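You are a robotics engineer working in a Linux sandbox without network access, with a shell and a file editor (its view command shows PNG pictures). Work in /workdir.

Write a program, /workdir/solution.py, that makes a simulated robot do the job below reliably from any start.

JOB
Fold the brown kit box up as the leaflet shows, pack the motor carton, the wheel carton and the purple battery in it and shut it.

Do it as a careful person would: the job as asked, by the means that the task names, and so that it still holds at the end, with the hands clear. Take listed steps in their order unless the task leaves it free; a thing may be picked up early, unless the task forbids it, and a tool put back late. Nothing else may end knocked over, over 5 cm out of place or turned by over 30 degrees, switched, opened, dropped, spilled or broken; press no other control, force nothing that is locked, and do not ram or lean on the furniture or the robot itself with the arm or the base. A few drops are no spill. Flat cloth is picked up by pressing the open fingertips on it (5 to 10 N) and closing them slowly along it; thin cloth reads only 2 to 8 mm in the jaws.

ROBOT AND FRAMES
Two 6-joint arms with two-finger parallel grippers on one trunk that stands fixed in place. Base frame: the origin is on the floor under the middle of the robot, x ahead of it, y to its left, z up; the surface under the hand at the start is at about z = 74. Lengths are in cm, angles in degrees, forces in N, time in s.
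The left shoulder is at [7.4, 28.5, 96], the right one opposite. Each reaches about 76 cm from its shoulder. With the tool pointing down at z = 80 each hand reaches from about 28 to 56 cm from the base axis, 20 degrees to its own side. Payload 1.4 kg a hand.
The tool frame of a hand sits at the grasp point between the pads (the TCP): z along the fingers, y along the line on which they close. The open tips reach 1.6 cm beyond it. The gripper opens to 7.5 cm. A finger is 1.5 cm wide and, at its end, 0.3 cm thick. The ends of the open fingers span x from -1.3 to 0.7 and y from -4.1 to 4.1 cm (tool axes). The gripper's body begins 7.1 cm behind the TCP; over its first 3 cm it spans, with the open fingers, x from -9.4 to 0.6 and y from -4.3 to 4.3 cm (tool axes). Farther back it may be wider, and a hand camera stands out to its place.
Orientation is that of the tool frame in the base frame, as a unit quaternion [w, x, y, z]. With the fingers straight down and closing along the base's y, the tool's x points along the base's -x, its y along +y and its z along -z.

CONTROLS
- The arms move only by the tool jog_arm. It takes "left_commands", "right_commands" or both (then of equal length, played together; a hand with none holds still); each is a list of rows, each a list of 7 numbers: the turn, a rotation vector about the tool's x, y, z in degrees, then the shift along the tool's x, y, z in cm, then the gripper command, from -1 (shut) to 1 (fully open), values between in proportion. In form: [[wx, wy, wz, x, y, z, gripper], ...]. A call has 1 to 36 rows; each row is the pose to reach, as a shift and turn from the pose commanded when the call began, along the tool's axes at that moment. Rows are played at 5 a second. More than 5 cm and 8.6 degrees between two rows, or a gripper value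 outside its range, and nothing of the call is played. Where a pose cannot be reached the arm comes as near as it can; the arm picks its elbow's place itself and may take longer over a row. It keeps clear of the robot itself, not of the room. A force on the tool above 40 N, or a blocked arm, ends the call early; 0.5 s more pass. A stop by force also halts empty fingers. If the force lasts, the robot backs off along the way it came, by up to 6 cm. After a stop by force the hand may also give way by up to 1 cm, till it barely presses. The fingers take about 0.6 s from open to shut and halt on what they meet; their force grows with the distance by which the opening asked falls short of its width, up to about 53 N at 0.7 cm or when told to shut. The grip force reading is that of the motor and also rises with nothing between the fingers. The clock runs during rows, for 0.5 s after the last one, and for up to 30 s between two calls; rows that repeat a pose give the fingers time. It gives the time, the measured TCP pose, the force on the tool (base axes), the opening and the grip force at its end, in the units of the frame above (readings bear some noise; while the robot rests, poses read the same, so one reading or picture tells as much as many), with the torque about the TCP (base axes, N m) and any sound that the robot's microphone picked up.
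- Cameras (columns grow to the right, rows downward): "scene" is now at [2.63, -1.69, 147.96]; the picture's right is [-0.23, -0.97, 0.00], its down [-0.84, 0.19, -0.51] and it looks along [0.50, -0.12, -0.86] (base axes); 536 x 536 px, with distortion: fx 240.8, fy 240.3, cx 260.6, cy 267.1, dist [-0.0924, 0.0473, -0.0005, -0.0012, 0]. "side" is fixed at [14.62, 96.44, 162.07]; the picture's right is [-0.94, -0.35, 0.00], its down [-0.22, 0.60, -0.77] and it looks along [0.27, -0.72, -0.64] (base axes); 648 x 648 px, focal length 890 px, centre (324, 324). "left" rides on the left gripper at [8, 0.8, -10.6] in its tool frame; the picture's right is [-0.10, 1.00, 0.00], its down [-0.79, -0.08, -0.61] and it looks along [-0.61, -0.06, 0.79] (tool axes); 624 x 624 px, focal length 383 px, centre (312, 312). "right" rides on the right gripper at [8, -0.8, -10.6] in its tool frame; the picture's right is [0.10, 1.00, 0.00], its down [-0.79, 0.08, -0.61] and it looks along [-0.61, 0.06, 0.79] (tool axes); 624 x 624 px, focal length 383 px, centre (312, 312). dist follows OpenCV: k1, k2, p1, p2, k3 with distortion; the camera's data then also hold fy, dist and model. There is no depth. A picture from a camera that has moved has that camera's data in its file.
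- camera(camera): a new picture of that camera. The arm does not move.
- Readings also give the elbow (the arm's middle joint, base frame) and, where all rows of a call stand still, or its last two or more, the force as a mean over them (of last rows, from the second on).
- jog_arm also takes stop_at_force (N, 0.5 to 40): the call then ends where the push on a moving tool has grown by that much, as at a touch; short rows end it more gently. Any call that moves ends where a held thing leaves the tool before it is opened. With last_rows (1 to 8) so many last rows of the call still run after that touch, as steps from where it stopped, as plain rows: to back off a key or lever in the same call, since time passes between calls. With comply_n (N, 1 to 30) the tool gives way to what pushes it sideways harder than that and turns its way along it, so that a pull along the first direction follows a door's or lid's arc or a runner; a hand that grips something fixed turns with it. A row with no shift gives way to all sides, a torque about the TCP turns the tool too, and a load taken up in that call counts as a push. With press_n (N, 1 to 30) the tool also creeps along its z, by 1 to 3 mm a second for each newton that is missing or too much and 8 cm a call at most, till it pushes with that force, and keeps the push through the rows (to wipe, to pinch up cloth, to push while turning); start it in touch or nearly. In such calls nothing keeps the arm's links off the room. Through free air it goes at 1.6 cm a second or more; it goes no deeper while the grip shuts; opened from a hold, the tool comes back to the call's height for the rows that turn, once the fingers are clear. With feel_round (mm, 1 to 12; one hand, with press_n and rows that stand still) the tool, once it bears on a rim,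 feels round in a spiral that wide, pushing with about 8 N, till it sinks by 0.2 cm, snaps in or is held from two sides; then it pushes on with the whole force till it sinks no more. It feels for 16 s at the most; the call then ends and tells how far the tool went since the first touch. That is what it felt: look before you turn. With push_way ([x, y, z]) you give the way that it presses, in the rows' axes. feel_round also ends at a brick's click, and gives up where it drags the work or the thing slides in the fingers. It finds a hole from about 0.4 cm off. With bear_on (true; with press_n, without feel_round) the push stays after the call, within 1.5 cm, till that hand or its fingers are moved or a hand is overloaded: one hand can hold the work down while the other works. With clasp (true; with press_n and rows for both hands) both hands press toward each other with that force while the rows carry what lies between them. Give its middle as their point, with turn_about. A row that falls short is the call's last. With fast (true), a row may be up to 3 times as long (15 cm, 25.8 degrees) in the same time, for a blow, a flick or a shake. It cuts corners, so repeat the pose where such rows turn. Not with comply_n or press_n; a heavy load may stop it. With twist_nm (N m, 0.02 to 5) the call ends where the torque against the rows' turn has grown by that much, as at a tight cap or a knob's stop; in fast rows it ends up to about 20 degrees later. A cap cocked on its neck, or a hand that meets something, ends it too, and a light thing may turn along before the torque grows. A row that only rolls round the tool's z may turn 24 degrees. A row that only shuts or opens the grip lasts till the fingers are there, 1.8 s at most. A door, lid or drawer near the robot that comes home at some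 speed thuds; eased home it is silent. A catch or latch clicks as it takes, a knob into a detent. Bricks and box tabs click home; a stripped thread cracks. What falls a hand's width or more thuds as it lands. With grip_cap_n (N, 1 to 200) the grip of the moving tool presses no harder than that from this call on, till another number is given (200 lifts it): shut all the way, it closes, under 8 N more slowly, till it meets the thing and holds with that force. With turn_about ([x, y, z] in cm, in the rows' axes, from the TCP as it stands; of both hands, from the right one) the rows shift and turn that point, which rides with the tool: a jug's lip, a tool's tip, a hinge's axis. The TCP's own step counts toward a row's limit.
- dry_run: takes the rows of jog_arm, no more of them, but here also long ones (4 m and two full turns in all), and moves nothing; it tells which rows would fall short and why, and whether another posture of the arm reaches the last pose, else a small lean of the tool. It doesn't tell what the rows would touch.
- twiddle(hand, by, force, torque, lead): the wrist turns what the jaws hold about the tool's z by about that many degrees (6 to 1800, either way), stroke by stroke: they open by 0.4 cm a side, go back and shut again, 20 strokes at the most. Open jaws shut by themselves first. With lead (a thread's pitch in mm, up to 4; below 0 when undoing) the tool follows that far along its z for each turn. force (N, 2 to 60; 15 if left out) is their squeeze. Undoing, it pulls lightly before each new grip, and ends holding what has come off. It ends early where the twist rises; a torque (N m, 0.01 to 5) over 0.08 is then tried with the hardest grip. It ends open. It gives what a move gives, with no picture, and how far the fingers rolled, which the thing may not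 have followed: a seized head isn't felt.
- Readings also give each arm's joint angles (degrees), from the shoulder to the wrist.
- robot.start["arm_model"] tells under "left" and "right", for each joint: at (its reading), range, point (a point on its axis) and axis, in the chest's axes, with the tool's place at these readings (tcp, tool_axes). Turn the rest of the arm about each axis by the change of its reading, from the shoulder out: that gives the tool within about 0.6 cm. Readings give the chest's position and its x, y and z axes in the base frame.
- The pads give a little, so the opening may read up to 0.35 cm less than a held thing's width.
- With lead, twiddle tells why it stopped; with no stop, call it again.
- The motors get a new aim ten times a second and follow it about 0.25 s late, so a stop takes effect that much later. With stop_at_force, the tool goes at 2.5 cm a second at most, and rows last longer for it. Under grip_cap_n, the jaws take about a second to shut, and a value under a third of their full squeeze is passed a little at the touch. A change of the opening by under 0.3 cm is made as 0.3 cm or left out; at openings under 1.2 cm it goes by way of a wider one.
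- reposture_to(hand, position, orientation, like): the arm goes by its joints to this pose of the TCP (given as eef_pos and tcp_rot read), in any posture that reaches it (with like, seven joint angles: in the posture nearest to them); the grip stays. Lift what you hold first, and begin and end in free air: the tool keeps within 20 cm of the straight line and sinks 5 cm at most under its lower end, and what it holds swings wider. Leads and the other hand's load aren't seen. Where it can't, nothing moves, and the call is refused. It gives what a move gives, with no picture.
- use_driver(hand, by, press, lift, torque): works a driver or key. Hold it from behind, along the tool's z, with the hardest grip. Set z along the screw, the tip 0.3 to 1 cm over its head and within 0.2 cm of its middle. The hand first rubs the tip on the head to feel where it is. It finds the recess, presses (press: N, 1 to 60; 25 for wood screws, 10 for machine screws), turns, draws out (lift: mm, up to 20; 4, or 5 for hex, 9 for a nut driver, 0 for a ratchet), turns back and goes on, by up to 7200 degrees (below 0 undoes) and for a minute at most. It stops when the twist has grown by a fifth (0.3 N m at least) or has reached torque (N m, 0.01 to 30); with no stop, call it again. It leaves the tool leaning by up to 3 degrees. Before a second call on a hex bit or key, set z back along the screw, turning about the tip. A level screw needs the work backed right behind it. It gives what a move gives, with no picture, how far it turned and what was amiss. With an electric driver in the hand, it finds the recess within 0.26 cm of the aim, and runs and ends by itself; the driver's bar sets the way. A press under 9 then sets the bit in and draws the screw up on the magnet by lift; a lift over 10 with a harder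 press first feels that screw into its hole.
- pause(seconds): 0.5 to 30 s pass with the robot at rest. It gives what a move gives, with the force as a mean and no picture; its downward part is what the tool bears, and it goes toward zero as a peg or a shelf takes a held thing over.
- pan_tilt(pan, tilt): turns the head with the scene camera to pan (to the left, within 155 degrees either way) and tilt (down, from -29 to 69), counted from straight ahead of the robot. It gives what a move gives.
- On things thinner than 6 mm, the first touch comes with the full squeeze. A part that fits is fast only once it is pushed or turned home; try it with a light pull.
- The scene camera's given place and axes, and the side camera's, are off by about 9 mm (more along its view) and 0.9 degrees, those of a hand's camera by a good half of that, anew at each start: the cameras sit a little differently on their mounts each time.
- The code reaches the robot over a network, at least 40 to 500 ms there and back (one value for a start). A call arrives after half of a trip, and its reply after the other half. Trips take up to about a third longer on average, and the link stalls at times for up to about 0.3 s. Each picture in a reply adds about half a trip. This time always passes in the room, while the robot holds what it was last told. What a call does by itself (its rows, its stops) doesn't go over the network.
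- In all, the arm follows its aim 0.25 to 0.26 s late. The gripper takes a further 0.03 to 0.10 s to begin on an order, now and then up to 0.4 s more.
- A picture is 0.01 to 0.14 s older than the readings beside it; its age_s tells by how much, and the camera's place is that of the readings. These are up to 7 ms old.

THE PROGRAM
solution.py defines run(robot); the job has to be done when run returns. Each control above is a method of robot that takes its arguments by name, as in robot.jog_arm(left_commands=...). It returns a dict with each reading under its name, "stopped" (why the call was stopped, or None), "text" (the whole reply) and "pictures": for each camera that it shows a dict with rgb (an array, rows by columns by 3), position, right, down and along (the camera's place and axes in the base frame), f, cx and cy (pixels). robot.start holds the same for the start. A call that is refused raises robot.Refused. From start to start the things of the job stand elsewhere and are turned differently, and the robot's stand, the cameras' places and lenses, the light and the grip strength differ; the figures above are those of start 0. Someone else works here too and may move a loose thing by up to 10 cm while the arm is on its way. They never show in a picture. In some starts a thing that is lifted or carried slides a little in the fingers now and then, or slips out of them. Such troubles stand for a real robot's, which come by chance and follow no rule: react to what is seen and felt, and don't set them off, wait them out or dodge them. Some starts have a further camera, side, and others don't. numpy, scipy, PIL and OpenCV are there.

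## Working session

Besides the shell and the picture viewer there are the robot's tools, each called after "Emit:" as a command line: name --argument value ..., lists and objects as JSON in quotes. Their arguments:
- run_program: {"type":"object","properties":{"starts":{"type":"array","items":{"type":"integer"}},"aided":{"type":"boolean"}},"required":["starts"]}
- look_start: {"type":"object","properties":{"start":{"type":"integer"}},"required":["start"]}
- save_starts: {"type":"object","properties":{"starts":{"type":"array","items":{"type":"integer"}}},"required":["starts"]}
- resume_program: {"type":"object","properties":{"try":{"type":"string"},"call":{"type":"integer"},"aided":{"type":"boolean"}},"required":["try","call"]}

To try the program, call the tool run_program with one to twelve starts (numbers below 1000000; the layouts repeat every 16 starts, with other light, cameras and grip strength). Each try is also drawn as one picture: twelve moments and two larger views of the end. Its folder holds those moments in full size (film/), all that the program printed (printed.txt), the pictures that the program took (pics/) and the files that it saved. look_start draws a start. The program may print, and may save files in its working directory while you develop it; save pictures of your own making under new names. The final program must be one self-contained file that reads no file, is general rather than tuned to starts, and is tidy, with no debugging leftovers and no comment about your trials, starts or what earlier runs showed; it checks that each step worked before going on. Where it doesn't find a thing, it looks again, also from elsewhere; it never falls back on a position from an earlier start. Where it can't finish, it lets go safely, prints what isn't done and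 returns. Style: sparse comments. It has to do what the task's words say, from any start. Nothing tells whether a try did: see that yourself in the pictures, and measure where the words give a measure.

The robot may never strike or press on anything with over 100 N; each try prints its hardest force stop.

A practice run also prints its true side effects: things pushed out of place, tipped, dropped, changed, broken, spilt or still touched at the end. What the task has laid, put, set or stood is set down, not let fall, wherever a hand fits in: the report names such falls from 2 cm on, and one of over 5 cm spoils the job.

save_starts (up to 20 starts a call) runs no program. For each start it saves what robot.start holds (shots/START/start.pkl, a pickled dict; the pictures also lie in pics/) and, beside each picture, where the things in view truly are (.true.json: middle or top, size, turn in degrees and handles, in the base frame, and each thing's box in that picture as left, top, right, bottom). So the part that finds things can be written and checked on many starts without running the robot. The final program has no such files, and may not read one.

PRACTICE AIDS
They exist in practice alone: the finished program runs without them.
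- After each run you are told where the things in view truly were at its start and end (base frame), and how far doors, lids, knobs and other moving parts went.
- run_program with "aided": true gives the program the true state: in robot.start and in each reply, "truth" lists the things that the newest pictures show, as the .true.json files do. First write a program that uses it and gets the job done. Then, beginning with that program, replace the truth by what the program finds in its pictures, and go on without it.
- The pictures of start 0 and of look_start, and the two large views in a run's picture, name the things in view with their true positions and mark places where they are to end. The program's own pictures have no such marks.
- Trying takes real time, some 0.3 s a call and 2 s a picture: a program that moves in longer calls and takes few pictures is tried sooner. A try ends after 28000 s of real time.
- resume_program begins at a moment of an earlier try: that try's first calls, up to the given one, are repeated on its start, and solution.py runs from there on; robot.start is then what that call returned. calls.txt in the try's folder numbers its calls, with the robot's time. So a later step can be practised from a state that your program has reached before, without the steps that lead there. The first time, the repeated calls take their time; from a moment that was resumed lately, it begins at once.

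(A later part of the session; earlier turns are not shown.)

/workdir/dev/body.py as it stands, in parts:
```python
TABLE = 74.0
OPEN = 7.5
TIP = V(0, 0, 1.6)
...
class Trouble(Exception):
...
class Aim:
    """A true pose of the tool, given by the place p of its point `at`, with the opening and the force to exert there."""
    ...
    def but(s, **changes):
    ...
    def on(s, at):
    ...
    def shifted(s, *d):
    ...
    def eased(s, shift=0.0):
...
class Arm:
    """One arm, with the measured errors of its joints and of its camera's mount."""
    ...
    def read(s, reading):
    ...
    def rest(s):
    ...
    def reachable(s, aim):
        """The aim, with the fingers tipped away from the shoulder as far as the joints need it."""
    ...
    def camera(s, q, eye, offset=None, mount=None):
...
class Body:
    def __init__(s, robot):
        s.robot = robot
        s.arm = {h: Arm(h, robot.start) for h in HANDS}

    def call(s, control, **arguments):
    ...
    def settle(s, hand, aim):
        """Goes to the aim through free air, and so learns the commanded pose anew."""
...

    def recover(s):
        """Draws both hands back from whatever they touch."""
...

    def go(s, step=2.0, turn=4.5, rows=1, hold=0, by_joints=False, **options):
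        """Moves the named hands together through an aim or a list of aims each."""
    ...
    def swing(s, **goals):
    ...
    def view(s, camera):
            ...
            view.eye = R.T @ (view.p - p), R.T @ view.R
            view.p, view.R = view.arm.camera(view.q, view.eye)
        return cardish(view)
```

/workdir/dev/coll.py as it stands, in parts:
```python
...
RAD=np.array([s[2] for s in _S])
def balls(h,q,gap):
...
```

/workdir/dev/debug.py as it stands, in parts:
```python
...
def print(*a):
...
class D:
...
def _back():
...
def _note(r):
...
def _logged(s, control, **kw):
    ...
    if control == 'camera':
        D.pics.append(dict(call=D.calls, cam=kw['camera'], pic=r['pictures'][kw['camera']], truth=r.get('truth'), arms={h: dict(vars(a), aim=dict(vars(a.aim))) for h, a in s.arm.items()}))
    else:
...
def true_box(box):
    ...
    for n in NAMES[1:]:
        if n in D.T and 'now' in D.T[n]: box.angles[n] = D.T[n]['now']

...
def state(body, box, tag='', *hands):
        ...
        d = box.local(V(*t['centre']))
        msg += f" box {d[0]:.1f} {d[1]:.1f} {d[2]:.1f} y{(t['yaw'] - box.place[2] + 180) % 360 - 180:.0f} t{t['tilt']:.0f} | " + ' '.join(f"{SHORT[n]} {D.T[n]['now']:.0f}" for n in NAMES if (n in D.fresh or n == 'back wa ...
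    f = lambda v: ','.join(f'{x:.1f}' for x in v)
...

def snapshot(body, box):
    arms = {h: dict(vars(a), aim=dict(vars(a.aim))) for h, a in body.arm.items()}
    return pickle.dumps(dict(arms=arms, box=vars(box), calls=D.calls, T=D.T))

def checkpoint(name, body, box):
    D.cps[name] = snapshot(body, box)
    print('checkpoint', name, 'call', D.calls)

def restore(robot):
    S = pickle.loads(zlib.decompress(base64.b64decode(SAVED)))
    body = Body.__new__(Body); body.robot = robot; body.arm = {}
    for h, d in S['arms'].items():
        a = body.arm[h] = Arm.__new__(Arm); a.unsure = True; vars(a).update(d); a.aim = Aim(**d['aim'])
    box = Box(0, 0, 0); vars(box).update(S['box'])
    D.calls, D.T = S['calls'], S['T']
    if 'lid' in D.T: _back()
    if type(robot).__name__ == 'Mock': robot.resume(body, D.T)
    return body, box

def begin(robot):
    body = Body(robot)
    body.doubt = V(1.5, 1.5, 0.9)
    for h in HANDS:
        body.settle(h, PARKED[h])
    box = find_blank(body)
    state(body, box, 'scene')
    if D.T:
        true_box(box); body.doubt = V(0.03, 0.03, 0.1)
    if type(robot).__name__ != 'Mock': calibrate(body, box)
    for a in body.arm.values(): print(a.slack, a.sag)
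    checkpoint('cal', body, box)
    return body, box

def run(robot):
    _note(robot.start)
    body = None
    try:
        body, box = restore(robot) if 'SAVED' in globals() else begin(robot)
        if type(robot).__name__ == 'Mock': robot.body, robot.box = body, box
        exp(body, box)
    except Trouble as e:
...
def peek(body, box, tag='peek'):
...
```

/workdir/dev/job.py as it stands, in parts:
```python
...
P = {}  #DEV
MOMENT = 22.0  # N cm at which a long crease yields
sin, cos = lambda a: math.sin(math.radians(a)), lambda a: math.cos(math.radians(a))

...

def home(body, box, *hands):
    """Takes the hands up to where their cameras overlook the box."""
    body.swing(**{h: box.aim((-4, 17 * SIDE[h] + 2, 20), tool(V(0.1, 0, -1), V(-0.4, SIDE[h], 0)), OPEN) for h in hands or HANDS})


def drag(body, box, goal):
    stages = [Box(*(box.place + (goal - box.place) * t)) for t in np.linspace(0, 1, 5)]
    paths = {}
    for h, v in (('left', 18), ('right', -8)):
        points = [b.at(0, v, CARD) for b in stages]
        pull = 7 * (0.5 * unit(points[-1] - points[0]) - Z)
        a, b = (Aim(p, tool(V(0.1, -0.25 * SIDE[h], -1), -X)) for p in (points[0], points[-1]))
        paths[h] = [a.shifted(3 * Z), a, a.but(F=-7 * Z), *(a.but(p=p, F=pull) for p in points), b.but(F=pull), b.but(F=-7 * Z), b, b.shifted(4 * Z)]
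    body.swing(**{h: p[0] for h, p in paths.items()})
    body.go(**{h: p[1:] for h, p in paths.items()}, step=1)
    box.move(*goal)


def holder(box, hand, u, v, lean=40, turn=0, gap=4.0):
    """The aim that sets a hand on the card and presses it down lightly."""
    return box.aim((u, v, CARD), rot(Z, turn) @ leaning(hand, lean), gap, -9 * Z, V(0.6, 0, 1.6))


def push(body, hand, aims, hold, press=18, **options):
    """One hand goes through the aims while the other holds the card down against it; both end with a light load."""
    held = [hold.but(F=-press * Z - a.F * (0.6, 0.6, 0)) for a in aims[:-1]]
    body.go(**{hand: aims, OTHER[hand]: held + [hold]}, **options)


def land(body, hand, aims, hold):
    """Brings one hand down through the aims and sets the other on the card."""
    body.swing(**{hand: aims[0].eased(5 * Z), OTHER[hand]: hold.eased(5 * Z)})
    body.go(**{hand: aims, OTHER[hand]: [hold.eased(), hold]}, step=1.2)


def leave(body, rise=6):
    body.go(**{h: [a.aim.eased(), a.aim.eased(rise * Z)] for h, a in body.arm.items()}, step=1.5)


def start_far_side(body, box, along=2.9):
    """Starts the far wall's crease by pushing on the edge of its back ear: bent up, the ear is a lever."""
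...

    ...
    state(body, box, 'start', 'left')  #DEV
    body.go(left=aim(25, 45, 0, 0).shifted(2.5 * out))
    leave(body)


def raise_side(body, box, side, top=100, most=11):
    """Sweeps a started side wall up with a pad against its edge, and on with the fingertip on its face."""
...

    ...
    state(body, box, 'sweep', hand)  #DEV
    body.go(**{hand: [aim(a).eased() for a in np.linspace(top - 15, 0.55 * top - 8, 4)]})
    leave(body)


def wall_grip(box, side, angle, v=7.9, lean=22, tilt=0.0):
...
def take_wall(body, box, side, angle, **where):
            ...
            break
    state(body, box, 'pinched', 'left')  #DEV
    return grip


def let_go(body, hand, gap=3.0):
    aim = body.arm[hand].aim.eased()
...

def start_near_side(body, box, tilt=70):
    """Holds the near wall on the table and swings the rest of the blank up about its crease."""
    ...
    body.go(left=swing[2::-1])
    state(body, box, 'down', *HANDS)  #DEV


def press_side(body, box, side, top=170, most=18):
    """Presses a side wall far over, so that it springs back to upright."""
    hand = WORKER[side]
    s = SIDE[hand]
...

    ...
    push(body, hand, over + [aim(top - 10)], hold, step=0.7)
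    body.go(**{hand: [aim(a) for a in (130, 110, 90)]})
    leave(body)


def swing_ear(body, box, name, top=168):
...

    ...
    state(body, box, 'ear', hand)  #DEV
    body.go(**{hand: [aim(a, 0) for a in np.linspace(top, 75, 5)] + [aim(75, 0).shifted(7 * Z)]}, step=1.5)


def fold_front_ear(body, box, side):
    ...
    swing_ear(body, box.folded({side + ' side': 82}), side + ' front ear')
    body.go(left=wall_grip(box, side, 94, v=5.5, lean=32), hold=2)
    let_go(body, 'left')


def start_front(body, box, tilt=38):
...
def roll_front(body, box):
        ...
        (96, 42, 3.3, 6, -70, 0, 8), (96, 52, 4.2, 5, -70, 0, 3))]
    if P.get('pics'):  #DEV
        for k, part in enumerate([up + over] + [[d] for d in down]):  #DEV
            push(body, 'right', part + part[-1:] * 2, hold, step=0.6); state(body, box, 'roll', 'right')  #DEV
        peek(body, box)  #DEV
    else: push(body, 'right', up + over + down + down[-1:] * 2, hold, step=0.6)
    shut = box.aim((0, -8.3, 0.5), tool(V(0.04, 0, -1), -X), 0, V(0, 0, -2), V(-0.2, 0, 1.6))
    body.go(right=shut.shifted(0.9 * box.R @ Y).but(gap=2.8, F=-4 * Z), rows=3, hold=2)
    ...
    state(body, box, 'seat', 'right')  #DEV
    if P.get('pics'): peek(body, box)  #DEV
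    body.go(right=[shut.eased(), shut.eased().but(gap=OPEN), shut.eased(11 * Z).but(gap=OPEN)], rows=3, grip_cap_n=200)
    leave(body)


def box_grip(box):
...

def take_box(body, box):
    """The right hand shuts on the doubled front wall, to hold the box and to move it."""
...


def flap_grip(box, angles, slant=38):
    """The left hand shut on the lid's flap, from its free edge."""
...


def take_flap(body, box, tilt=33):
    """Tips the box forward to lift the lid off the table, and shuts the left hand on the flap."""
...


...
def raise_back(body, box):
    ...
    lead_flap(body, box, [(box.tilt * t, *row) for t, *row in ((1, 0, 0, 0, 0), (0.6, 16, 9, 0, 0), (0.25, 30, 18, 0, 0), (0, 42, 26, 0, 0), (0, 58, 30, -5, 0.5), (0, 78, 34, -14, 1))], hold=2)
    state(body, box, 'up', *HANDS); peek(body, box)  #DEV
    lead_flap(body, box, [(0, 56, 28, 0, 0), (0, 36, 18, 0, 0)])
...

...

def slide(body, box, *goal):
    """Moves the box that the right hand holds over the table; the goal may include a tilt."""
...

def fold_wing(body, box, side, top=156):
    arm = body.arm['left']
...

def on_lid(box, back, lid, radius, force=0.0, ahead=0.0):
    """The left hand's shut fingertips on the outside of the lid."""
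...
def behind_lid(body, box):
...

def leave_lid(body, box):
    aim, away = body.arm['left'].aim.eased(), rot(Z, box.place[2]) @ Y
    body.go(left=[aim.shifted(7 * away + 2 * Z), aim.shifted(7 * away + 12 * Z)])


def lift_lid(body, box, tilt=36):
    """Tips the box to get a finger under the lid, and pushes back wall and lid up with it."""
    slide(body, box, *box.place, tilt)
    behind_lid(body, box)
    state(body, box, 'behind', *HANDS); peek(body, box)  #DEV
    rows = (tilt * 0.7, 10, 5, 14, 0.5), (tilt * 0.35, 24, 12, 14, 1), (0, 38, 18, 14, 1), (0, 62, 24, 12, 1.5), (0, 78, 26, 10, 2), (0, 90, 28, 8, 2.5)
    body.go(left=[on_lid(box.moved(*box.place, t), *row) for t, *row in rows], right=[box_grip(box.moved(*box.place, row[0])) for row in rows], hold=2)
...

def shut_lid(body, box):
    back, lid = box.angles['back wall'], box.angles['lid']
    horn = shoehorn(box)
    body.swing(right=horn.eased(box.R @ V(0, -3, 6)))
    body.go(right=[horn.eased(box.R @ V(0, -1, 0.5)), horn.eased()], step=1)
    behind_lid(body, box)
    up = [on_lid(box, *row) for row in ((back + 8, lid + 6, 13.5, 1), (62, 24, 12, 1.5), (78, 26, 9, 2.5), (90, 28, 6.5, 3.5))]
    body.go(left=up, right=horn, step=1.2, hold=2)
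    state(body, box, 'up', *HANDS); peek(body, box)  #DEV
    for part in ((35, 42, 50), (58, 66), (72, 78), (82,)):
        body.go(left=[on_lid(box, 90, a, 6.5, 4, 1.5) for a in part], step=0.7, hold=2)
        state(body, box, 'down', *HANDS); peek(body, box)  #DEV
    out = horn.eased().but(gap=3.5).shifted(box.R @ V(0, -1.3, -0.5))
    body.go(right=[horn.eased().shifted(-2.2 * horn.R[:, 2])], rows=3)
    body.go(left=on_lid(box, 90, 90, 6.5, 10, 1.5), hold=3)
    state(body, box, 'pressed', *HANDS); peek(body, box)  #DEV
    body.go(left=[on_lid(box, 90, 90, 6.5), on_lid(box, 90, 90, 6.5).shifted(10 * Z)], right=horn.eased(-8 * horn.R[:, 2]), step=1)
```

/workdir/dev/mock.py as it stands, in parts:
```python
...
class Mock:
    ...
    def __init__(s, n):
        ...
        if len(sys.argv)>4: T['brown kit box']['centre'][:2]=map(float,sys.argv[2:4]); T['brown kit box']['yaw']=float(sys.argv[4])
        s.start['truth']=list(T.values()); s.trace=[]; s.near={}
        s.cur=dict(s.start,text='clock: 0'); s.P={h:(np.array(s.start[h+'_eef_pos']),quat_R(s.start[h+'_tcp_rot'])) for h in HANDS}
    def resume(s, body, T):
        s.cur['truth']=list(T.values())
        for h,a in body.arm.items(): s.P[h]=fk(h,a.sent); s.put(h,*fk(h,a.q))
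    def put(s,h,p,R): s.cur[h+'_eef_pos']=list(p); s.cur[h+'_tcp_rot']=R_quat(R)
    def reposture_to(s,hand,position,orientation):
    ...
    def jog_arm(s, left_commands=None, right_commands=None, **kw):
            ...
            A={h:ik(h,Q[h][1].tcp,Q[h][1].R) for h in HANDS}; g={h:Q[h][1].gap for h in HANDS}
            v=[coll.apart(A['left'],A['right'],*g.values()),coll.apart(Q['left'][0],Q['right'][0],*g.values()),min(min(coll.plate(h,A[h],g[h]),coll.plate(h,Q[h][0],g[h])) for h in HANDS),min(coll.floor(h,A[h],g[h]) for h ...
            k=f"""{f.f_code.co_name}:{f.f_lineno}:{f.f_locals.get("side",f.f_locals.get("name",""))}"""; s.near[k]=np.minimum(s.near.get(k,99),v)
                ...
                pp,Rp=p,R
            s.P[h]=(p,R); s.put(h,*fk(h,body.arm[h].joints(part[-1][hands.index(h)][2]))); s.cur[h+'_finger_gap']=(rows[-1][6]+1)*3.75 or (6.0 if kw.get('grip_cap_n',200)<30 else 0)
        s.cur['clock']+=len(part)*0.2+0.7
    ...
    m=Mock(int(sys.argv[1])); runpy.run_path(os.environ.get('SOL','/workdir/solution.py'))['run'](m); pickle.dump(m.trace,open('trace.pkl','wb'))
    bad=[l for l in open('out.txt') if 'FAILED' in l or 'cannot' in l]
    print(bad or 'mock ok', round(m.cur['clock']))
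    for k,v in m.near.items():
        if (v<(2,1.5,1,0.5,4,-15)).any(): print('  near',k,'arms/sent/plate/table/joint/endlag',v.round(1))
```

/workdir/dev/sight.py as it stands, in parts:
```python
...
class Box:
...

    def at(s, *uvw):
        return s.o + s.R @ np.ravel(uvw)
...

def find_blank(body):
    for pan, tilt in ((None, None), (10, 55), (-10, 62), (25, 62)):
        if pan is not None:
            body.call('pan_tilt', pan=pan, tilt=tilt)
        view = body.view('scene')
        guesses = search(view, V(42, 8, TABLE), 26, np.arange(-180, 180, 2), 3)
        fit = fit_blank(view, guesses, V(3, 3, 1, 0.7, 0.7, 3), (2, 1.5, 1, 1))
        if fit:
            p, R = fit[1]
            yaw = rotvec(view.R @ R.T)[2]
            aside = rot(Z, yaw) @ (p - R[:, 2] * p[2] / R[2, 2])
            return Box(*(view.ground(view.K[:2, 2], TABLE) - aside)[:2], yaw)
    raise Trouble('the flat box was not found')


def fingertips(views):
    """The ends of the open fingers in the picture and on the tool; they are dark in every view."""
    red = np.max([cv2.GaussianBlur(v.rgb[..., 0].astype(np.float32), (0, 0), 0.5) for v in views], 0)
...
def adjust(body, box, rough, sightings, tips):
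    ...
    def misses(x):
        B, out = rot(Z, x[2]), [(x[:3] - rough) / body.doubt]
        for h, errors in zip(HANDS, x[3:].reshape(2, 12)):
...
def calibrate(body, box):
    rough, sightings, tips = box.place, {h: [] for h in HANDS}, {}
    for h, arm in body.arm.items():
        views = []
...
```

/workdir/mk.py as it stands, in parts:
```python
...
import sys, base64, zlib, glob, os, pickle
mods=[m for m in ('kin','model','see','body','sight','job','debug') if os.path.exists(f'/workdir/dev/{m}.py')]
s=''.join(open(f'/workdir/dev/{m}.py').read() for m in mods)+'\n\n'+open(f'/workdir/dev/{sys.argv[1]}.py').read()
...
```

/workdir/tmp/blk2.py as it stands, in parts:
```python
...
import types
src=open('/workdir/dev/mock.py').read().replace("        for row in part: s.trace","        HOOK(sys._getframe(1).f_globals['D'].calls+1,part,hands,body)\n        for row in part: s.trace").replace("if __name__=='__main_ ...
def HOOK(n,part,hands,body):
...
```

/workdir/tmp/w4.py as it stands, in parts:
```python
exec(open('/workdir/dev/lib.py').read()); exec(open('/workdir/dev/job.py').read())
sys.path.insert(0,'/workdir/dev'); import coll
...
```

```bash
cd /workdir && python3 - <<'E'
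s=open('dev/sight.py').read()
a=s.index('def find_blank('); b=s.index('def fingertips(')
s=s[:a]+'''def find_blank(body):
    """The flat blank as the scene camera places it, the view, and that camera's pose in the blank's frame."""
    for pan, tilt in ((None, None), (10, 55), (-10, 62), (25, 62)):
        if pan is not None:
            body.call('pan_tilt', pan=pan, tilt=tilt)
        view = body.view('scene')
        guesses = search(view, V(42, 8, TABLE), 26, np.arange(-180, 180, 2), 3)
        fit = fit_blank(view, guesses, V(3, 3, 1, 0.7, 0.7, 3), (2, 1.5, 1, 1))
        if fit:
            p, R = fit[1]
            yaw = rotvec(view.R @ R.T)[2]
            aside = rot(Z, yaw) @ (p - R[:, 2] * p[2] / R[2, 2])
            return Box(*(view.ground(view.K[:2, 2], TABLE) - aside)[:2], yaw), view, fit[1]
    raise Trouble('the flat box was not found')


'''+s[b:]
s+='''

def survey(body):
    """Finds the blank, calibrates both arms and the scene camera on it, and maps the table."""
    for h in HANDS:
        body.settle(h, PARKED[h])
    box = find_blank(body)[0]
    for _ in range(3):
        before, failure = box.place, 'the blank does not lie still'
        try:
            calibrate(body, box)
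        except Trouble as why:
            before, failure = before + 99, why
            body.recover()
            body.swing(**PARKED)
        again, view, (p, R) = find_blank(body)
        print('scene', before, again.place, box.place)  #DEV
        if (abs(again.place - before) < (0.6, 0.6, 1.5)).all():
            body.head = view.p, view.R = box.at(p), box.R @ R
            return box, Table(view, box)
        box = again
    raise Trouble(failure)
'''
s=s.replace("(x[:3] - rough) / body.doubt","(x[:3] - rough) / (1.5, 1.5, 0.9)")
s=s.replace("    rough, sightings, tips = box.place, {h: [] for h in HANDS}, {}\n","    rough, sightings, tips = box.place, {h: [] for h in HANDS}, {}\n")
s=s.replace('''    def at(s, *uvw):''','''    def top(s):
        return (placed(s.angles)[2] @ s.R[2]).max() + s.o[2]

    def at(s, *uvw):''')
open('dev/sight.py','w').write(s)

s=open('dev/body.py').read()
s=s.replace("        s.robot = robot\n","        s.robot, s.head = robot, None\n")
s=s.replace('''            view.p, view.R = view.arm.camera(view.q, view.eye)
''','''            view.p, view.R = view.arm.camera(view.q, view.eye)
        elif camera == 'scene' and s.head:
            view.p, view.R = s.head
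''')
a=s.index('    def recover('); b=s.index('    def go(')
s=s[:a]+'''    def recover(s, hands=HANDS):
        """Draws the hands back from whatever they touch."""
        rows = {h + '_commands': [[0, 0, 0, 0, 0, -back, min(s.arm[h].gap + 1.5, OPEN) / 3.75 - 1] for back in (0, 0, 2, 4, 6)] for h in hands}
        s.call('jog_arm', **rows, grip_cap_n=200)
        for h in hands:
            arm = s.arm[h]
            arm.rest()
            s.settle(h, arm.reachable(arm.aim.shifted(0, 2 * SIDE[h], 5)))

'''+s[b:]
open('dev/body.py','w').write(s)

s=open('dev/job.py').read()
def sub(a,b,new):
    global s
    i=s.index(a); j=s.index(b,i+1) if b else len(s); s=s[:i]+new+s[j:]
sub('def home(','def holder(','''def home(body, box, *hands):
    """Takes the hands up to where their cameras overlook the box."""
    def above(h):
        height = max(TABLE + 20, box.top() + 7) if h == 'left' else TABLE + 20
        return Aim((box.place[0] - 4, box.place[1] + 17 * SIDE[h] + 2, height), tool(V(0.1, 0, -1), V(-0.4, SIDE[h], 0)), OPEN)
    hands = hands or HANDS
    low = {h: body.arm[h].aim.eased() for h in hands if body.arm[h].aim.p[2] < TABLE + 9}
    if low:
        body.go(**{h: aim.shifted((TABLE + 10 - aim.p[2]) * Z) for h, aim in low.items()})
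    body.swing(**{h: above(h) for h in hands})


def drag(body, box, table, goal):
    """Slides the blank under a fingertip of each hand, a limited way towards the goal."""
    middle = lambda place: V(*Box(*place).at(0, 7.4, 0)[:2], place[2])
    here, way = middle(box.place), middle(goal) - middle(box.place)
    way[2] = (way[2] + 180) % 360 - 180
    way[2] = np.clip(way[2], -36, 36)
    span = np.abs(np.array([(12, 20), (8, 26.5)]) @ [abs(cos(here[2] + way[2])), abs(sin(here[2] + way[2]))]).max()
    if span > 21:
        way[0] = np.clip(table.things[abs(table.things[:, 1] - here[1]) < 14, 0].min(initial=80) - 30, table.edge + 8, 42) - here[0]
    way[:2] *= min(1, 12 / max(np.linalg.norm(way[:2]), 1))
    stages = [Box(*(m[:2] - rot(Z, m[2])[:2, 1] * 7.4), m[2]) for m in (here + way * t for t in np.linspace(0, 1, 5))]
    spots = [(u, v) for u in (-4, 0, 4) for v in (-6, 0, 6, 12, 18, 24)]
    spots += [(u, v) for u in (-11.5, 11.5) for v in (-4, 4) if abs(box.place[2]) > 45]
    choices = {}
    for h in HANDS:
        R = tool(V(0.15, -0.3 * SIDE[h], -1), -X)
        tracks = [[Aim(b.at(*spot, CARD), R) for b in stages] for spot in spots]
        choices[h] = [t for t in tracks if all(a.p[0] > table.edge + 2 and body.arm[h].room(body.arm[h].reachable(a)) > 4 for a in t[::2])]
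    merit = lambda pair: min(24, *(a.p[1] - b.p[1] for a, b in zip(*pair))) + 0.2 * min(20, *(body.arm[h].room(a) for h, t in zip(HANDS, pair) for a in t[::4]))
    pair = max(itertools.product(*choices.values()), key=merit, default=None)
    if pair is None:
        raise Trouble('the blank is out of reach')
    paths = {}
    for h, track in zip(HANDS, pair):
        a, b = track[0], track[-1]
        pull = 7 * (0.5 * (b.p - a.p) / max(np.linalg.norm(b.p - a.p), 1) - Z)
        paths[h] = [a.shifted(7 * Z), a, a.but(F=-7 * Z), *(t.but(F=pull) for t in track), b.but(F=pull), b.but(F=-7 * Z), b, b.shifted(4 * Z)]
    body.swing(**{h: p[0] for h, p in paths.items()})
    body.go(**{h: p[1:] for h, p in paths.items()}, step=1)
    box.move(*stages[-1].place)


''')
s=s.replace('''    body.go(left=aim(25, 45, 0, 0).shifted(2.5 * out))
    leave(body)
''','''    body.go(left=aim(25, 45, 0, 0).shifted(2.5 * out))
    leave(body)
    box.angles.update({'right side': 16, 'right back ear': 18})
''')
s=s.replace('''np.linspace(top - 15, 0.55 * top - 8, 4)]})
    leave(body)
''','''np.linspace(top - 15, 0.55 * top - 8, 4)]})
    leave(body)
    box.angles[name] = 0.52 * top
''').replace("def raise_side(body, box, side, top=100, most=11):","def raise_side(body, box, side, top=115, most=11):")
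s=s.replace('''    state(body, box, 'down', *HANDS)  #DEV


def press_side''','''    state(body, box, 'down', *HANDS)  #DEV
    let_go(body, 'left')
    box.angles.update({'left side': 30, 'right side': 62})


def press_side''')
s=s.replace('''    body.go(**{hand: [aim(a) for a in (130, 110, 90)]})
    leave(body)
''','''    body.go(**{hand: [aim(a) for a in (130, 110, 90)]})
    leave(body)
    box.angles[side + ' side'] = 91
''')
s=s.replace('''[aim(75, 0).shifted(7 * Z)]}, step=1.5)
''','''[aim(75, 0).shifted(7 * Z)]}, step=1.5)
    box.angles[name] = 90
''')
s=s.replace('''v=5.5, lean=32), hold=2)
    let_go(body, 'left')
''','''v=5.5, lean=32), hold=2)
    let_go(body, 'left')
    box.angles.update({side + ' side': 88, side + ' front ear': 90})
''')
s=s.replace('''    state(body, box, 'down', *HANDS)  #DEV
    let_go(body, 'left')


def on_flap''','''    state(body, box, 'down', *HANDS)  #DEV
    let_go(body, 'left')
    box.angles['front wall'] = 18


def on_flap''')
sub("    if P.get('pics'):  #DEV\n        for k, part in enumerate([up + over]","    shut = box.aim((0, -8.3, 0.5)","    push(body, 'right', up + over + down + down[-1:] * 2, hold, step=0.6)\n")
s=s.replace("    if P.get('pics'): peek(body, box)  #DEV\n","")
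s=s.replace('''rows=3, grip_cap_n=200)
    leave(body)
''','''rows=3, grip_cap_n=200)
    leave(body)
    box.angles.update(LOCKED)
''')
s=s.replace("sin, cos = lambda","LOCKED = {'front wall': 89.5, 'wall top': 84.2, 'inner wall': 95.5, 'left side': 91, 'right side': 91, 'left front ear': 89.6, 'right front ear': 89.6}\nsin, cos = lambda")
sub('def take_box(','def flap_grip(','''def holding(body, box):
    arm = body.arm['right']
    return 0.55 < arm.gap < 1.35 and np.linalg.norm(arm.place(TIP) - box_grip(box).p) < 3.5


def take_box(body, box):
    """The right hand shuts on the doubled front wall, to hold the box and to move it."""
    grip = box_grip(box)
    body.swing(right=grip.eased(7 * Z).but(gap=4))
    body.go(right=grip.eased().but(gap=4), step=1.2)
    body.go(right=grip, hold=4, grip_cap_n=200)
    state(body, box, 'taken', 'right')  #DEV
    if not holding(body, box):
        raise Trouble('the front wall was missed')


def release_box(body, box):
    slide(body, box, *box.place)
    let_go(body, 'right', 4)


def fold_back_ear(body, box, side):
    swing_ear(body, box, side + ' back ear')


''')
sub('def take_flap(','def slide(','''def slope(box):
    return box.angles['back wall'] + box.angles['lid']


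def take_flap(body, box):
    """Tips the box forward as far as it takes to get the lid off the table, and shuts the left hand on the flap."""
    slide(body, box, *box.place, max(33 - slope(box), 0))
    first = flap_grip(box, {'back wall': box.angles['back wall'] - box.tilt / 12})
    body.swing(left=first.shifted(-5 * first.R[:, 2] + 6 * Z).but(gap=OPEN))
    body.go(left=[first.shifted(-5 * first.R[:, 2]).but(gap=OPEN), first.but(gap=OPEN)], step=1.2)
    body.go(left=first, rows=5, hold=3)
    state(body, box, 'pinched', *HANDS)  #DEV
    if not pinching(body, 'left'):
        raise Trouble('the flap was missed')


def lead_flap(body, box, path, **options):
    """Both hands go through rows of tilt, back wall, lid and flap angles and a pull."""
    boxes = [box.moved(*box.place, row[0]) for row in path]
    pulls = [flap_grip(b, dict(zip(('back wall', 'lid', 'lid flap'), row[1:4]))).but(F=b.R @ V(0, -1, 3) * row[4]) for b, row in zip(boxes, path)]
    body.go(left=pulls, right=[box_grip(b) for b in boxes], **options)
    box.move(*box.place, path[-1][0])


def raise_back(body, box):
    take_flap(body, box)
    rows = (0.6, 16, 9, 0, 0), (0.25, 30, 18, 0, 0), (0, 42, 26, 0, 0), (0, 58, 30, -5, 0.5), (0, 78, 34, -14, 1)
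    lead_flap(body, box, [(box.tilt * share, *row) for share, *row in rows], hold=2)
    state(body, box, 'up', *HANDS)  #DEV
    lead_flap(body, box, [(0, 56, 28, 0, 0), (0, 38, 10, 0, 0)])
    let_go(body, 'left', 5)
    box.angles.update({'back wall': 38, 'lid': 5, 'lid flap': 0})


def fold_flap(body, box, top=152):
    """Folds the flap far over, with the lid lowered as the wrist needs it."""
    take_flap(body, box)
    first, last = V(box.tilt, *(box.angles[n] for n in ('back wall', 'lid', 'lid flap'))), V(0, 5, 3, top)
    path = [first + (last - first) * V(*[np.interp(t, (0.2, 0.85), (0, 1))] * 3, t) for t in np.linspace(0, 1, 11)]
    lead_flap(body, box, [(*row, 0) for row in path], hold=6)
    state(body, box, 'flap', *HANDS)  #DEV
    lead_flap(body, box, [(0, 5, 3, a, 0) for a in np.linspace(top, 90, 4)])
    let_go(body, 'left', 4)
    box.angles.update({'back wall': 6, 'lid': 2, 'lid flap': 70})


''')
s=s.replace('''def start_near_side(''','''def pinching(body, hand):
    return 0.1 < body.arm[hand].gap < 0.5


def start_near_side(''')
s=s.replace('''    state(body, box, 'pinched', 'left')  #DEV
    return grip
''','''    state(body, box, 'pinched', 'left')  #DEV
    if not pinching(body, 'left'):
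        raise Trouble(f'the {side} side was missed')
    return grip
''')
sub('def fold_wing(','def on_lid(','''def wing_pose(body, box, table):
    """The place and tilt of the box at which the left wrist can roll both wings, with the lid clear of the robot's stand."""
    arm, best = body.arm['left'], None
    for x, y, yaw in itertools.product(range(36, 46, 2), range(6, 17, 2), (40, 46, 52)):
        there = box.moved(x, y, yaw, max(58 - slope(box), 0))
        if table.gap(there.place, (-11, -13), (11, 10)) > 0 and there.at(0, -8.8, 0)[0] > table.edge + 9:
            grips = [wing_grip(there, side, a) for side in HANDS for a in (35, 90, 150)]
            grips += [grip.shifted(-5 * grip.R[:, 2]) for grip in grips[::3]]
            merit = min(arm.room(grip) - 20 * (not arm.free(grip)) for grip in grips)
            if best is None or merit > best[0]:
                best = merit, x, y, yaw, there.tilt
    if best is None:
        raise Trouble('there is no room to turn the box')
    print('wing pose', best)  #DEV
    return V(*best[1:])


def fold_wing(body, box, side, top=156):
    """Shuts the left hand on a wing and rolls the wrist."""
    arm, name = body.arm['left'], side + ' lid wing'
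    for first in np.arange(box.angles[name], 70, 5):
        around = wing_grip(box, side, box.angles[name]).but(R=wing_grip(box, side, first).R, gap=5)
        if arm.free(wing_grip(box, side, first)) and arm.free(around.shifted(-5 * around.R[:, 2])):
            break
    body.swing(left=around.shifted(-5 * around.R[:, 2]))
    body.go(left=around, step=1.2)
    body.go(left=wing_grip(box, side, first), rows=5, hold=3)
    state(body, box, f'pinched {first:.0f}', 'left')  #DEV
    if not pinching(body, 'left'):
        raise Trouble(f'the {name} was missed')
    body.go(left=[wing_grip(box, side, a) for a in np.linspace(first, top, 12)], hold=3)
    state(body, box, 'wing', 'left')  #DEV
    body.go(left=[wing_grip(box, side, a) for a in np.linspace(top, 92, 5)])
    let_go(body, 'left', 4)
    box.angles[name] = 82


def press_wing(body, box, side):
    """One fingertip pins the lid to the table, and the shutting jaws draw the other over the wing and press it flat."""
    inward = X * SIDE[side]

    def aim(gap, down=0.0, share=0.0):
        lean = np.interp(gap, (1.8, 3.5), (14, 23))
        R = tool(-inward * sin(lean) - Z * cos(lean), Y)
        lid, place = frames({n: box.angles[n] * share for n in ('back wall', 'lid')})['lid']
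        return box.aim(lid @ (V(0, 22.5, CARD) - 3.6 * inward) + place, R, gap, -down * Z, V(0, np.sign(R[:, 1] @ inward) * gap / 2, 1.6))
    body.swing(left=aim(OPEN, 0, 1).shifted(8 * Z))
    body.go(left=[aim(OPEN, 0, share) for share in (1, 0.5, 0)] + [aim(OPEN, 10)], step=1.2, hold=1)
    over = [aim(gap, np.interp(gap, (1.5, 6), (23, 14))) for gap in np.arange(7, 1.7, -0.4)]
    body.go(left=over + over[-1:] * 5 + [aim(1.8, 12)])
    state(body, box, 'pressed', 'left')  #DEV
    body.go(left=[aim(gap, 10) for gap in (3, 4, 5, 6, OPEN)] + [aim(OPEN), aim(OPEN).shifted(9 * Z)])
    box.angles.update({side + ' lid wing': 96, 'back wall': 1, 'lid': 1})


''')
s=s.replace('''def lift_lid(body, box, tilt=36):
    """Tips the box to get a finger under the lid, and pushes back wall and lid up with it."""
''','''def lift_lid(body, box):
    """Tips the box to get a finger under the lid, and pushes back wall and lid up with it."""
    tilt = max(35 - slope(box), 0)
''').replace("    state(body, box, 'behind', *HANDS); peek(body, box)  #DEV\n","")
s=s.replace("(0, 78, 26, 10, 2), (0, 90, 28, 8, 2.5)","(0, 78, 25, 11, 2), (0, 90, 26, 10, 2)").replace("state(body, box, 'up', *HANDS); peek(body, box)","state(body, box, 'up', *HANDS)")
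s=s.replace('''    leave_lid(body, box)


def shoehorn''','''    leave_lid(body, box)
    box.angles.update({'back wall': 38, 'lid': 6})


def shoehorn''')
sub('def shut_lid(',None,'''def shut_lid(body, box):
    """Pushes the lid over from behind, by short moves so as to notice a jam."""
    back, lid, left = box.angles['back wall'], box.angles['lid'], body.arm['left']
    horn = shoehorn(box)
    body.swing(right=horn.eased(box.R @ V(0, -3, 6)))
    body.go(right=[horn.eased(box.R @ V(0, -1, 0.5)), horn.eased()], step=1)
    behind_lid(body, box)
    up = [on_lid(box, *row) for row in ((back + 8, lid + 6, 13.5, 1), (62, 24, 12, 1.5), (78, 26, 9, 2.5), (90, 28, 6.5, 3.5)) if row[0] > back]
    body.go(left=up, right=horn, step=1.2, hold=2)
    for angles, slack in (((35, 42, 48), 0.7), ((56, 62), 1.3), ((69, 75), 1.9)):
        body.go(left=[on_lid(box, 90, a, 6.5, 4, 1.5) for a in angles], step=0.7, hold=2)
        state(body, box, 'down', *HANDS)  #DEV
        if left.place()[2] - left.aim.p[2] > slack:
            body.go(left=[on_lid(box, *row) for row in ((90, 28, 6.5), (70, 20, 9), (45, 10, 13))])
            leave_lid(body, box)
            box.angles.update({'back wall': 42, 'lid': 14})
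            return
    body.go(right=horn.eased(-2.2 * horn.R[:, 2]), rows=3)
    body.go(left=on_lid(box, 90, 90, 6.5, 10, 1.5), hold=3)
    state(body, box, 'pressed', *HANDS)  #DEV
    body.go(left=[on_lid(box, 90, 90, 6.5), on_lid(box, 90, 90, 6.5).shifted(10 * Z)], right=horn.eased(-8 * horn.R[:, 2]), step=1)
    box.angles.update({'back wall': 88, 'lid': 92, 'lid flap': 87})
''')
open('dev/job.py','w').write(s)
E
cat > dev/pack.py <<'E'


SLOTS_IN_BOX = {'motor carton': (3.8, 0.8), 'wheel carton': (-3.4, 3.2), 'purple battery': (-3.4, -2.8)}


def item_grip(point, heading, tilt, gap, side=0.0):
    """The jaws about a thing on the surface at that point, with the fingers pointing along the heading and down."""
    ahead = rot(Z, heading) @ X
    return Aim(point + 1.15 * Z, rot(ahead, side) @ tool(ahead * sin(tilt) - Z * cos(tilt), -ahead), gap, at=V(-0.2, 0, 1.0))


def choose_grip(arm, item):
    """The grip on the thing that is in reach and least askew, and the width that it shuts on."""
    options = []
    for quarter, tilt, side in itertools.product(range(4), (22, 29, 36), (0, 9, -9, 18, -18)):
        width = item.size[1 - quarter % 2]
        grip = item_grip(item.foot, item.yaw + 90 * quarter, tilt, min(width + 2.4, OPEN), side)
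        room = min(arm.room(grip), arm.room(grip.shifted(8 * Z)))
        cost = abs(side) / 9 + (tilt - 22) / 14 + 0.2 * width + 2 * (width > 5.5) + max(12 - room, 0) / 3 + 2 * item.crowded(grip)
        options.append((cost, len(options), grip, width))
    return min(options)[2:]


def pack(body, box, item):
    """Sets a thing down at its place in the box. It is sighted anew before the fingers go down."""
    arm = body.arm['right']
    for _ in range(4):
        grip, width = choose_grip(arm, item)
        above = grip.shifted(-3 * grip.R[:, 2] + 5 * Z)
        if np.linalg.norm(arm.aim.tcp - above.tcp) < 2 and np.linalg.norm(rotvec(arm.aim.R.T @ above.R)) < 25:
            break
        body.swing(right=above.but(gap=OPEN))
        sight_item(body, box, item, 'right')
    else:
        raise Trouble(f'the {item.name} does not lie still')
    body.go(right=[grip.shifted(4 * Z), grip], step=1.2, hold=1)
    held = grip.but(gap=0)
    body.go(right=held, hold=6, grip_cap_n=30)
    state(body, box, f'gripped {width}', 'right')  #DEV
    if abs(arm.gap - width + 0.1) > 0.6:
        raise Trouble(f'the {item.name} was missed')
    slot = item_grip(box.at(*SLOTS_IN_BOX[item.name], CARD), box.place[2] + 90, 24, 0)
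    body.go(right=held.shifted(7 * Z), carrying=True)
    body.go(right=slot.shifted(7.5 * Z), by_joints=True, carrying=True, hold=2)
    body.go(right=[slot.shifted(Z), slot.but(F=-3 * Z)], step=0.8, hold=2, carrying=True)
    state(body, box, 'set', 'right')  #DEV
    if abs(arm.gap - width + 0.1) > 0.8:
        raise Trouble(f'the {item.name} was lost on the way')
    free = slot.but(gap=min(width + 1.4, OPEN))
    body.go(right=[slot, free, free, free.shifted(4 * Z), free.shifted(8 * Z)], rows=2, grip_cap_n=200)
    item.put(box.at(*SLOTS_IN_BOX[item.name], CARD), box.place[2] + 90 * (width == item.size[1]))
E
cat > dev/main.py <<'E'


def off(box, goal, reach=1.5, turn=5):
    d = box.place - goal[:3]
    return np.hypot(*d[:2]) > reach or abs((d[2] + 180) % 360 - 180) > turn


def shut(box):
    return slope(box) > 172 and box.angles['back wall'] > 80


def tray_step(box, table):
    """The next step while the front wall is not locked."""
    A = box.angles
    goal = table.spot(38.5, 12, 8 if A['right side'] < 40 else 13.5, (-14, -23), (17, 34))
    if off(box, goal, 2, 6) and A['front wall'] < 10:
        return drag, table, goal
    for side, start in (('right', start_far_side), ('left', start_near_side)):
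        if A[side + ' side'] < 12:
            return start,
        if A[side + ' side'] < 45:
            return raise_side, side
    for side in ('right', 'left'):
        if A[side + ' side'] < (78 if A[side + ' front ear'] > 75 else 84):
            return press_side, side
    for side in HANDS:
        if A[side + ' front ear'] < 75:
            return fold_front_ear, side
    return (start_front,) if A['front wall'] < 9 else (roll_front,)


def lid_step(body, box, table):
    """The next step for back wall and lid, and where the box should stand for it."""
    A, place = box.angles, table.spot(39, 10, 13.5, (-12, -14), (16, 34))
    for side in HANDS:
        if A[side + ' back ear'] < 78:
            return place, fold_back_ear, side
    for side in HANDS:
        if A[side + ' lid wing'] < 62:
            return (place, raise_back) if slope(box) < 25 else (wing_pose(body, box, table), fold_wing, side)
    if A['lid flap'] < 58:
        return place, fold_flap
    for side in HANDS:
        if A[side + ' lid wing'] < 89.5:
            return place, press_wing, side
    if slope(box) < 28:
        return place, lift_lid
    return table.spot(38, 7, 11, (-12, -14), (14, 30)), None


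def next_step(body, box, table, items):
    if box.angles['inner wall'] < 85:
        return tray_step(box, table)
    if not shut(box):
        goal, *step = lid_step(body, box, table)
        goal = np.append(goal, 0)[:4]
        if off(box, goal, 2.5, 7) or abs(box.tilt - goal[3]) > 6:
            step = slide, *goal
        if step[0]:
            return step if holding(body, box) else (take_box,)
        if holding(body, box):
            return release_box,
        for item in items:
            if not item.packed(box):
                return pack, item
        return shut_lid,


def work(body):
    box, table = survey(body)
    items = [Item(name) for name in ITEMS]
    proceed(body, box, table, items)


def proceed(body, box, table, items):
    tries = {}
    while step := next_step(body, box, table, items):
        action, *arguments = step
        name = ' '.join([action.__name__.replace('_', ' ')] + [str(a) for a in arguments if isinstance(a, (str, Item))])
        tries[name] = tries.get(name, 0) + 1
        if tries[name] > (14 if action in (drag, slide, take_box) else 8 if action is start_far_side else 4):
            raise Trouble(f'could not {name}')
        if begin_step(body, box, name, arguments, items): return  #DEV
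        try:
            action(body, box, *arguments)
        except Trouble as why:
            print(f'{name}: {why}')
            body.recover(('left',) if holding(body, box) else HANDS)
        if action is not take_box:
            home(body, box, *(('left',) if holding(body, box) else HANDS))
            look(body, box, items)
E
cat >> dev/sight.py <<'E'


ITEMS = {'motor carton': (6.2, 3.2, 3.0), 'wheel carton': (4.4, 4.4, 2.4), 'purple battery': (4.8, 2.6, 1.7)}


class Item:
    """A thing to pack: its length, width and height as it lies, the middle of its underside, and its turn."""
    def __init__(s, name):
        s.name, s.size, s.foot, s.yaw = name, V(*ITEMS[name]), None, 0.0

    def __str__(s):
        return s.name

    def put(s, foot, yaw):
        s.foot, s.yaw = foot, yaw

    def corners(s):
        return s.foot + np.array(list(itertools.product((-0.5, 0.5), (-0.5, 0.5), (0, 1)))) * s.size @ rot(Z, s.yaw).T

    def packed(s, box):
        q = box.local(s.corners())
        return (abs(q[:, :2] - (0, 0.5)) < (7.7, 6.7)).all() and q[:, 2].max() < 4.3

    def crowded(s, grip):
        return 0
E
python3 - <<'E'
s=open('/workdir/mk.py').read().replace("'job','debug'","'job','pack','main','debug'"); open('/workdir/mk.py','w').write(s)
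s=open('/workdir/dev/debug.py').read()
a=s.index('def snapshot(')
s=s[:a]+'''def snapshot(body, box):
    arms = {h: dict(vars(a), aim=dict(vars(a.aim))) for h, a in body.arm.items()}
    return pickle.dumps(dict(arms=arms, box=vars(box), calls=D.calls, T=D.T, head=body.head, table=D.table and vars(D.table), items=[vars(i) for i in D.items]))

def restore(robot):
    S = pickle.loads(zlib.decompress(base64.b64decode(SAVED)))
    body = Body.__new__(Body); body.robot = robot; body.arm = {}; body.head = S.get('head')
    for h, d in S['arms'].items():
        a = body.arm[h] = Arm.__new__(Arm); a.unsure = True; vars(a).update(d); a.aim = Aim(**d['aim'])
    box = Box(0, 0, 0); vars(box).update(S['box'])
    D.calls, D.T = S['calls'], S['T']
    D.table = Table.__new__(Table); vars(D.table).update(S.get('table') or dict(edge=23, things=np.zeros((0, 2))))
    D.items = [Item(n) for n in ITEMS]
    for i, d in zip(D.items, S.get('items', ())): vars(i).update(d)
    if 'lid' in D.T: _back()
    if type(robot).__name__ == 'Mock': robot.resume(body, D.T)
    return body, box

def begin(robot):
    body = Body(robot)
    D.items = [Item(n) for n in ITEMS]
    if MOCK(body):
        for h in HANDS: body.settle(h, PARKED[h])
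        box = Box(0, 0, 0); true_box(box); D.table = Table.__new__(Table); vars(D.table).update(robot.table)
    else:
        box, D.table = survey(body)
        print('edge', D.table.edge, 'far', D.table.things[(D.table.things[:, 1] > 0), 0].min(initial=99), [a.offset.round(1) for a in body.arm.values()])
    state(body, box, 'cal')
    if P.get('aided'): true_items()
    return body, box

def run(robot):
    _note(robot.start)
    D.side = 'side' in robot.start.get('pictures', {}) or globals().get('HAS_SIDE')
    body = None
    try:
        body, box = restore(robot) if 'SAVED' in globals() else begin(robot)
        if type(robot).__name__ == 'Mock': robot.body, robot.box = body, box
        exp(body, box)
    except Trouble as e:
        print('FAILED', e, [f'{f.name}:{f.lineno}' for f in traceback.extract_tb(e.__traceback__)][1:4])
        if body: state(body, box, 'at failure', *HANDS)
    finally:
        pickle.dump((D.log, D.pics, D.looks), open('log.pkl', 'wb'))
        pickle.dump(D.cps, open('cps.pkl', 'wb'))

MOCK = lambda body: type(body.robot).__name__ == 'Mock'
D.table, D.items, D.looks, D.step = None, [], [], ''

def begin_step(body, box, name, arguments, items):
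    D.step = name
    D.cps[D.calls] = snapshot(body, box)
    print(f'## {D.calls} {name}', *[np.round(a, 1) for a in arguments if isinstance(a, (float, int, np.ndarray))])
    return any(name.startswith(k) for k in P.get('stop', ()))

def true_items():
    for i in D.items:
        t = D.T.get(i.name)
        if t: i.put(V(*t['centre'][:2], t['foot_top_z'][0]), t['yaw'])

def gather(body, box, cameras, kind):
    """Takes the pictures, and keeps them with the expected and the true state."""
    first, fresh = len(D.pics), set()
    views = []
    for c in cameras + ['side'] * bool(D.side and P.get('aided')):
        v = body.view(c); fresh |= set(D.fresh); D.pics[-1]['pose'] = v.p, v.R
        if c != 'side': views.append(v)
    D.fresh = list(fresh)
    D.looks.append(dict(kind=kind, step=D.step, call=D.calls, pics=list(range(first, len(D.pics))), box=pickle.loads(pickle.dumps(vars(box))), items=[dict(vars(i)) for i in D.items],
                        truth={n: D.T[n] for n in D.T if n in fresh or n == 'back wall' and 'lid' in fresh}))
    return views

def look(body, box, items=()):
    if MOCK(body): return
    gather(body, box, ['left', 'right', 'scene'], 'box')
    state(body, box, 'look')
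    true_box(box); true_items()

def sight_item(body, box, item, camera):
    if MOCK(body): return
    gather(body, box, [camera], item.name); true_items()
'''
s=s.replace("        if n in D.T and 'now' in D.T[n]: box.angles[n]","        if (n in D.fresh or n == 'back wall' and 'lid' in D.fresh) and 'now' in D.T[n]: box.angles[n]")
s=s.replace("pic=r['pictures'][kw['camera']], truth=r.get('truth'), arms={h: dict(vars(a), aim=dict(vars(a.aim))) for h, a in s.arm.items()}))","pic=r['pictures'][kw['camera']], arms={h: dict(vars(a), aim=dict(vars(a.aim)), lags=0) for h, a in s.arm.items()}))")
s=s.replace("if (n in D.fresh or n == 'back wall' and 'lid' in D.fresh) and n not in P.get('mute', ())","if (n in D.fresh or n == 'back wall' and 'lid' in D.fresh) and not (box.angles['inner wall'] > 85 and n in LOCKED and abs(D.T[n]['now'] - LOCKED[n]) < 4)")
open('/workdir/dev/debug.py','w').write(s)
s=open('/workdir/dev/mock.py').read()
s=s.replace("        s.start['truth']=list(T.values()); s.trace=[]; s.near={}\n","""        s.start['truth']=list(T.values()); s.trace=[]; s.near={}
        t=T['blue parts tray']; g=np.array([(a,b,0) for a in np.arange(-5.75,6,.5) for b in np.arange(-12,12.1,.5)])@rot(Z,t['yaw']).T+t['centre']
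        far=[69,66,61,60.5,55.5,70,66,59.5,53.5,54,58,61.5,62,54,70,68][n%16]
        s.table=dict(edge=[26,27,26.5,22.5,21.5,29.5,28.5,22.5,22,21,22,23,21.5,21.5,29,25][n%16],things=np.vstack([g[:,:2],[(far,y) for y in range(-8,36)]]))
        s.items=[T[k]['centre'] for k in ('motor carton','wheel carton','purple battery')]
""")
s=s.replace("min(body.arm[h].room(Q[h][1]) for h in HANDS),0]","min(body.arm[h].room(Q[h][1]) for h in HANDS),0,coll.items(A['right'],g['right'],s.items) if f.f_code.co_name!='pack' else 9]")
s=s.replace("(v<(2,1.5,1,0.5,4,-15))","(v<(2,1.5,1,0.5,4,-15,0.5))").replace("endlag'","endlag/items'")
s=s.replace("s.cur[h+'_finger_gap']=(rows[-1][6]+1)*3.75 or (6.0 if kw.get('grip_cap_n',200)<30 else 0)","s.cur[h+'_finger_gap']=(rows[-1][6]+1)*3.75 or (f.f_locals['width'] if f.f_code.co_name=='pack' else 0.9 if h=='right' and (f.f_code.co_name=='take_box' or s.cur[h+'_finger_gap']==0.9) else 0.2)")
s=s.replace("bad=[l for l in open('out.txt') if 'FAILED' in l or 'cannot' in l]","bad=[l for l in open('out.txt') if 'FAILED' in l or 'cannot' in l or 'missed' in l][:3]")
open('/workdir/dev/mock.py','w').write(s)
E
cat >> dev/coll.py <<'E'
def items(q,gap,centres):
    a=balls('right',q,gap); d=np.inf
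    for c in centres:
        d=min(d,(np.hypot(np.maximum(np.linalg.norm(a[:,:2]-c[:2],axis=1)-3,0),np.maximum(a[:,2]-77.4,0))-RAD).min())
    return d
E
cat > dev/e54.py <<'E'
P.update(aided=1)
def exp(body, box):
    proceed(body, box, D.table, D.items)
E
./mk.py e54; time python3 dev/mock.py 11; grep '##\|wing pose' tmp/out.txt | tr '\n' ';'
```

```text
mock ok 635
  near home:857: arms/sent/plate/table/joint/endlag/items [ 1.6  1.   2.1  6.6  6.6 -2.   8.6]
  near start_near_side:1007: arms/sent/plate/table/joint/endlag/items [  3.9   9.6   2.4   5.8  39.6 -15.1  16.9]
  near start_near_side:1009: arms/sent/plate/table/joint/endlag/items [  3.9   9.6   2.4   5.8  41.1 -15.1  16.9]
  near start_front:1073: arms/sent/plate/table/joint/endlag/items [  4.    7.5  14.5   3.1  16.8 -15.7   3.5]
  near start_front:1075: arms/sent/plate/table/joint/endlag/items [  4.    7.5  14.5   3.1  16.8 -15.7   3.5]
## 2 drag [38.5 12.   0. ];## 6 start far side;## 15 raise side right;## 22 start near side;## 35 raise side left;## 42 press side right;## 49 press side left;## 56 fold front ear left;## 68 fold front ear right;## 80 start front;## 93 roll front;## 104 take box;## 107 fold back ear left;## 113 fold back ear right;## 119 raise back;wing pose (np.float64(15.212616763570708), 40, 6, 52, 15);## 127 slide 40.0 6.0 52.0 15.0;wing pose (np.float64(15.212616763570708), 40, 6, 52, 15);## 129 fold wing left;wing pose (np.float64(15.212616763570708), 40, 6, 52, 15);## 137 fold wing right;## 145 slide 39.0 10.0 0.0 0.0;## 147 fold flap;## 157 press wing left;## 162 press wing right;## 167 lift lid;## 174 slide 38.0 7.0 0.0 0.0;## 176 release box;## 180 pack motor carton;## 189 pack wheel carton;## 198 pack purple battery;## 206 shut lid;
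real	0m12.657s
user	0m12.771s
sys	0m0.044s
```

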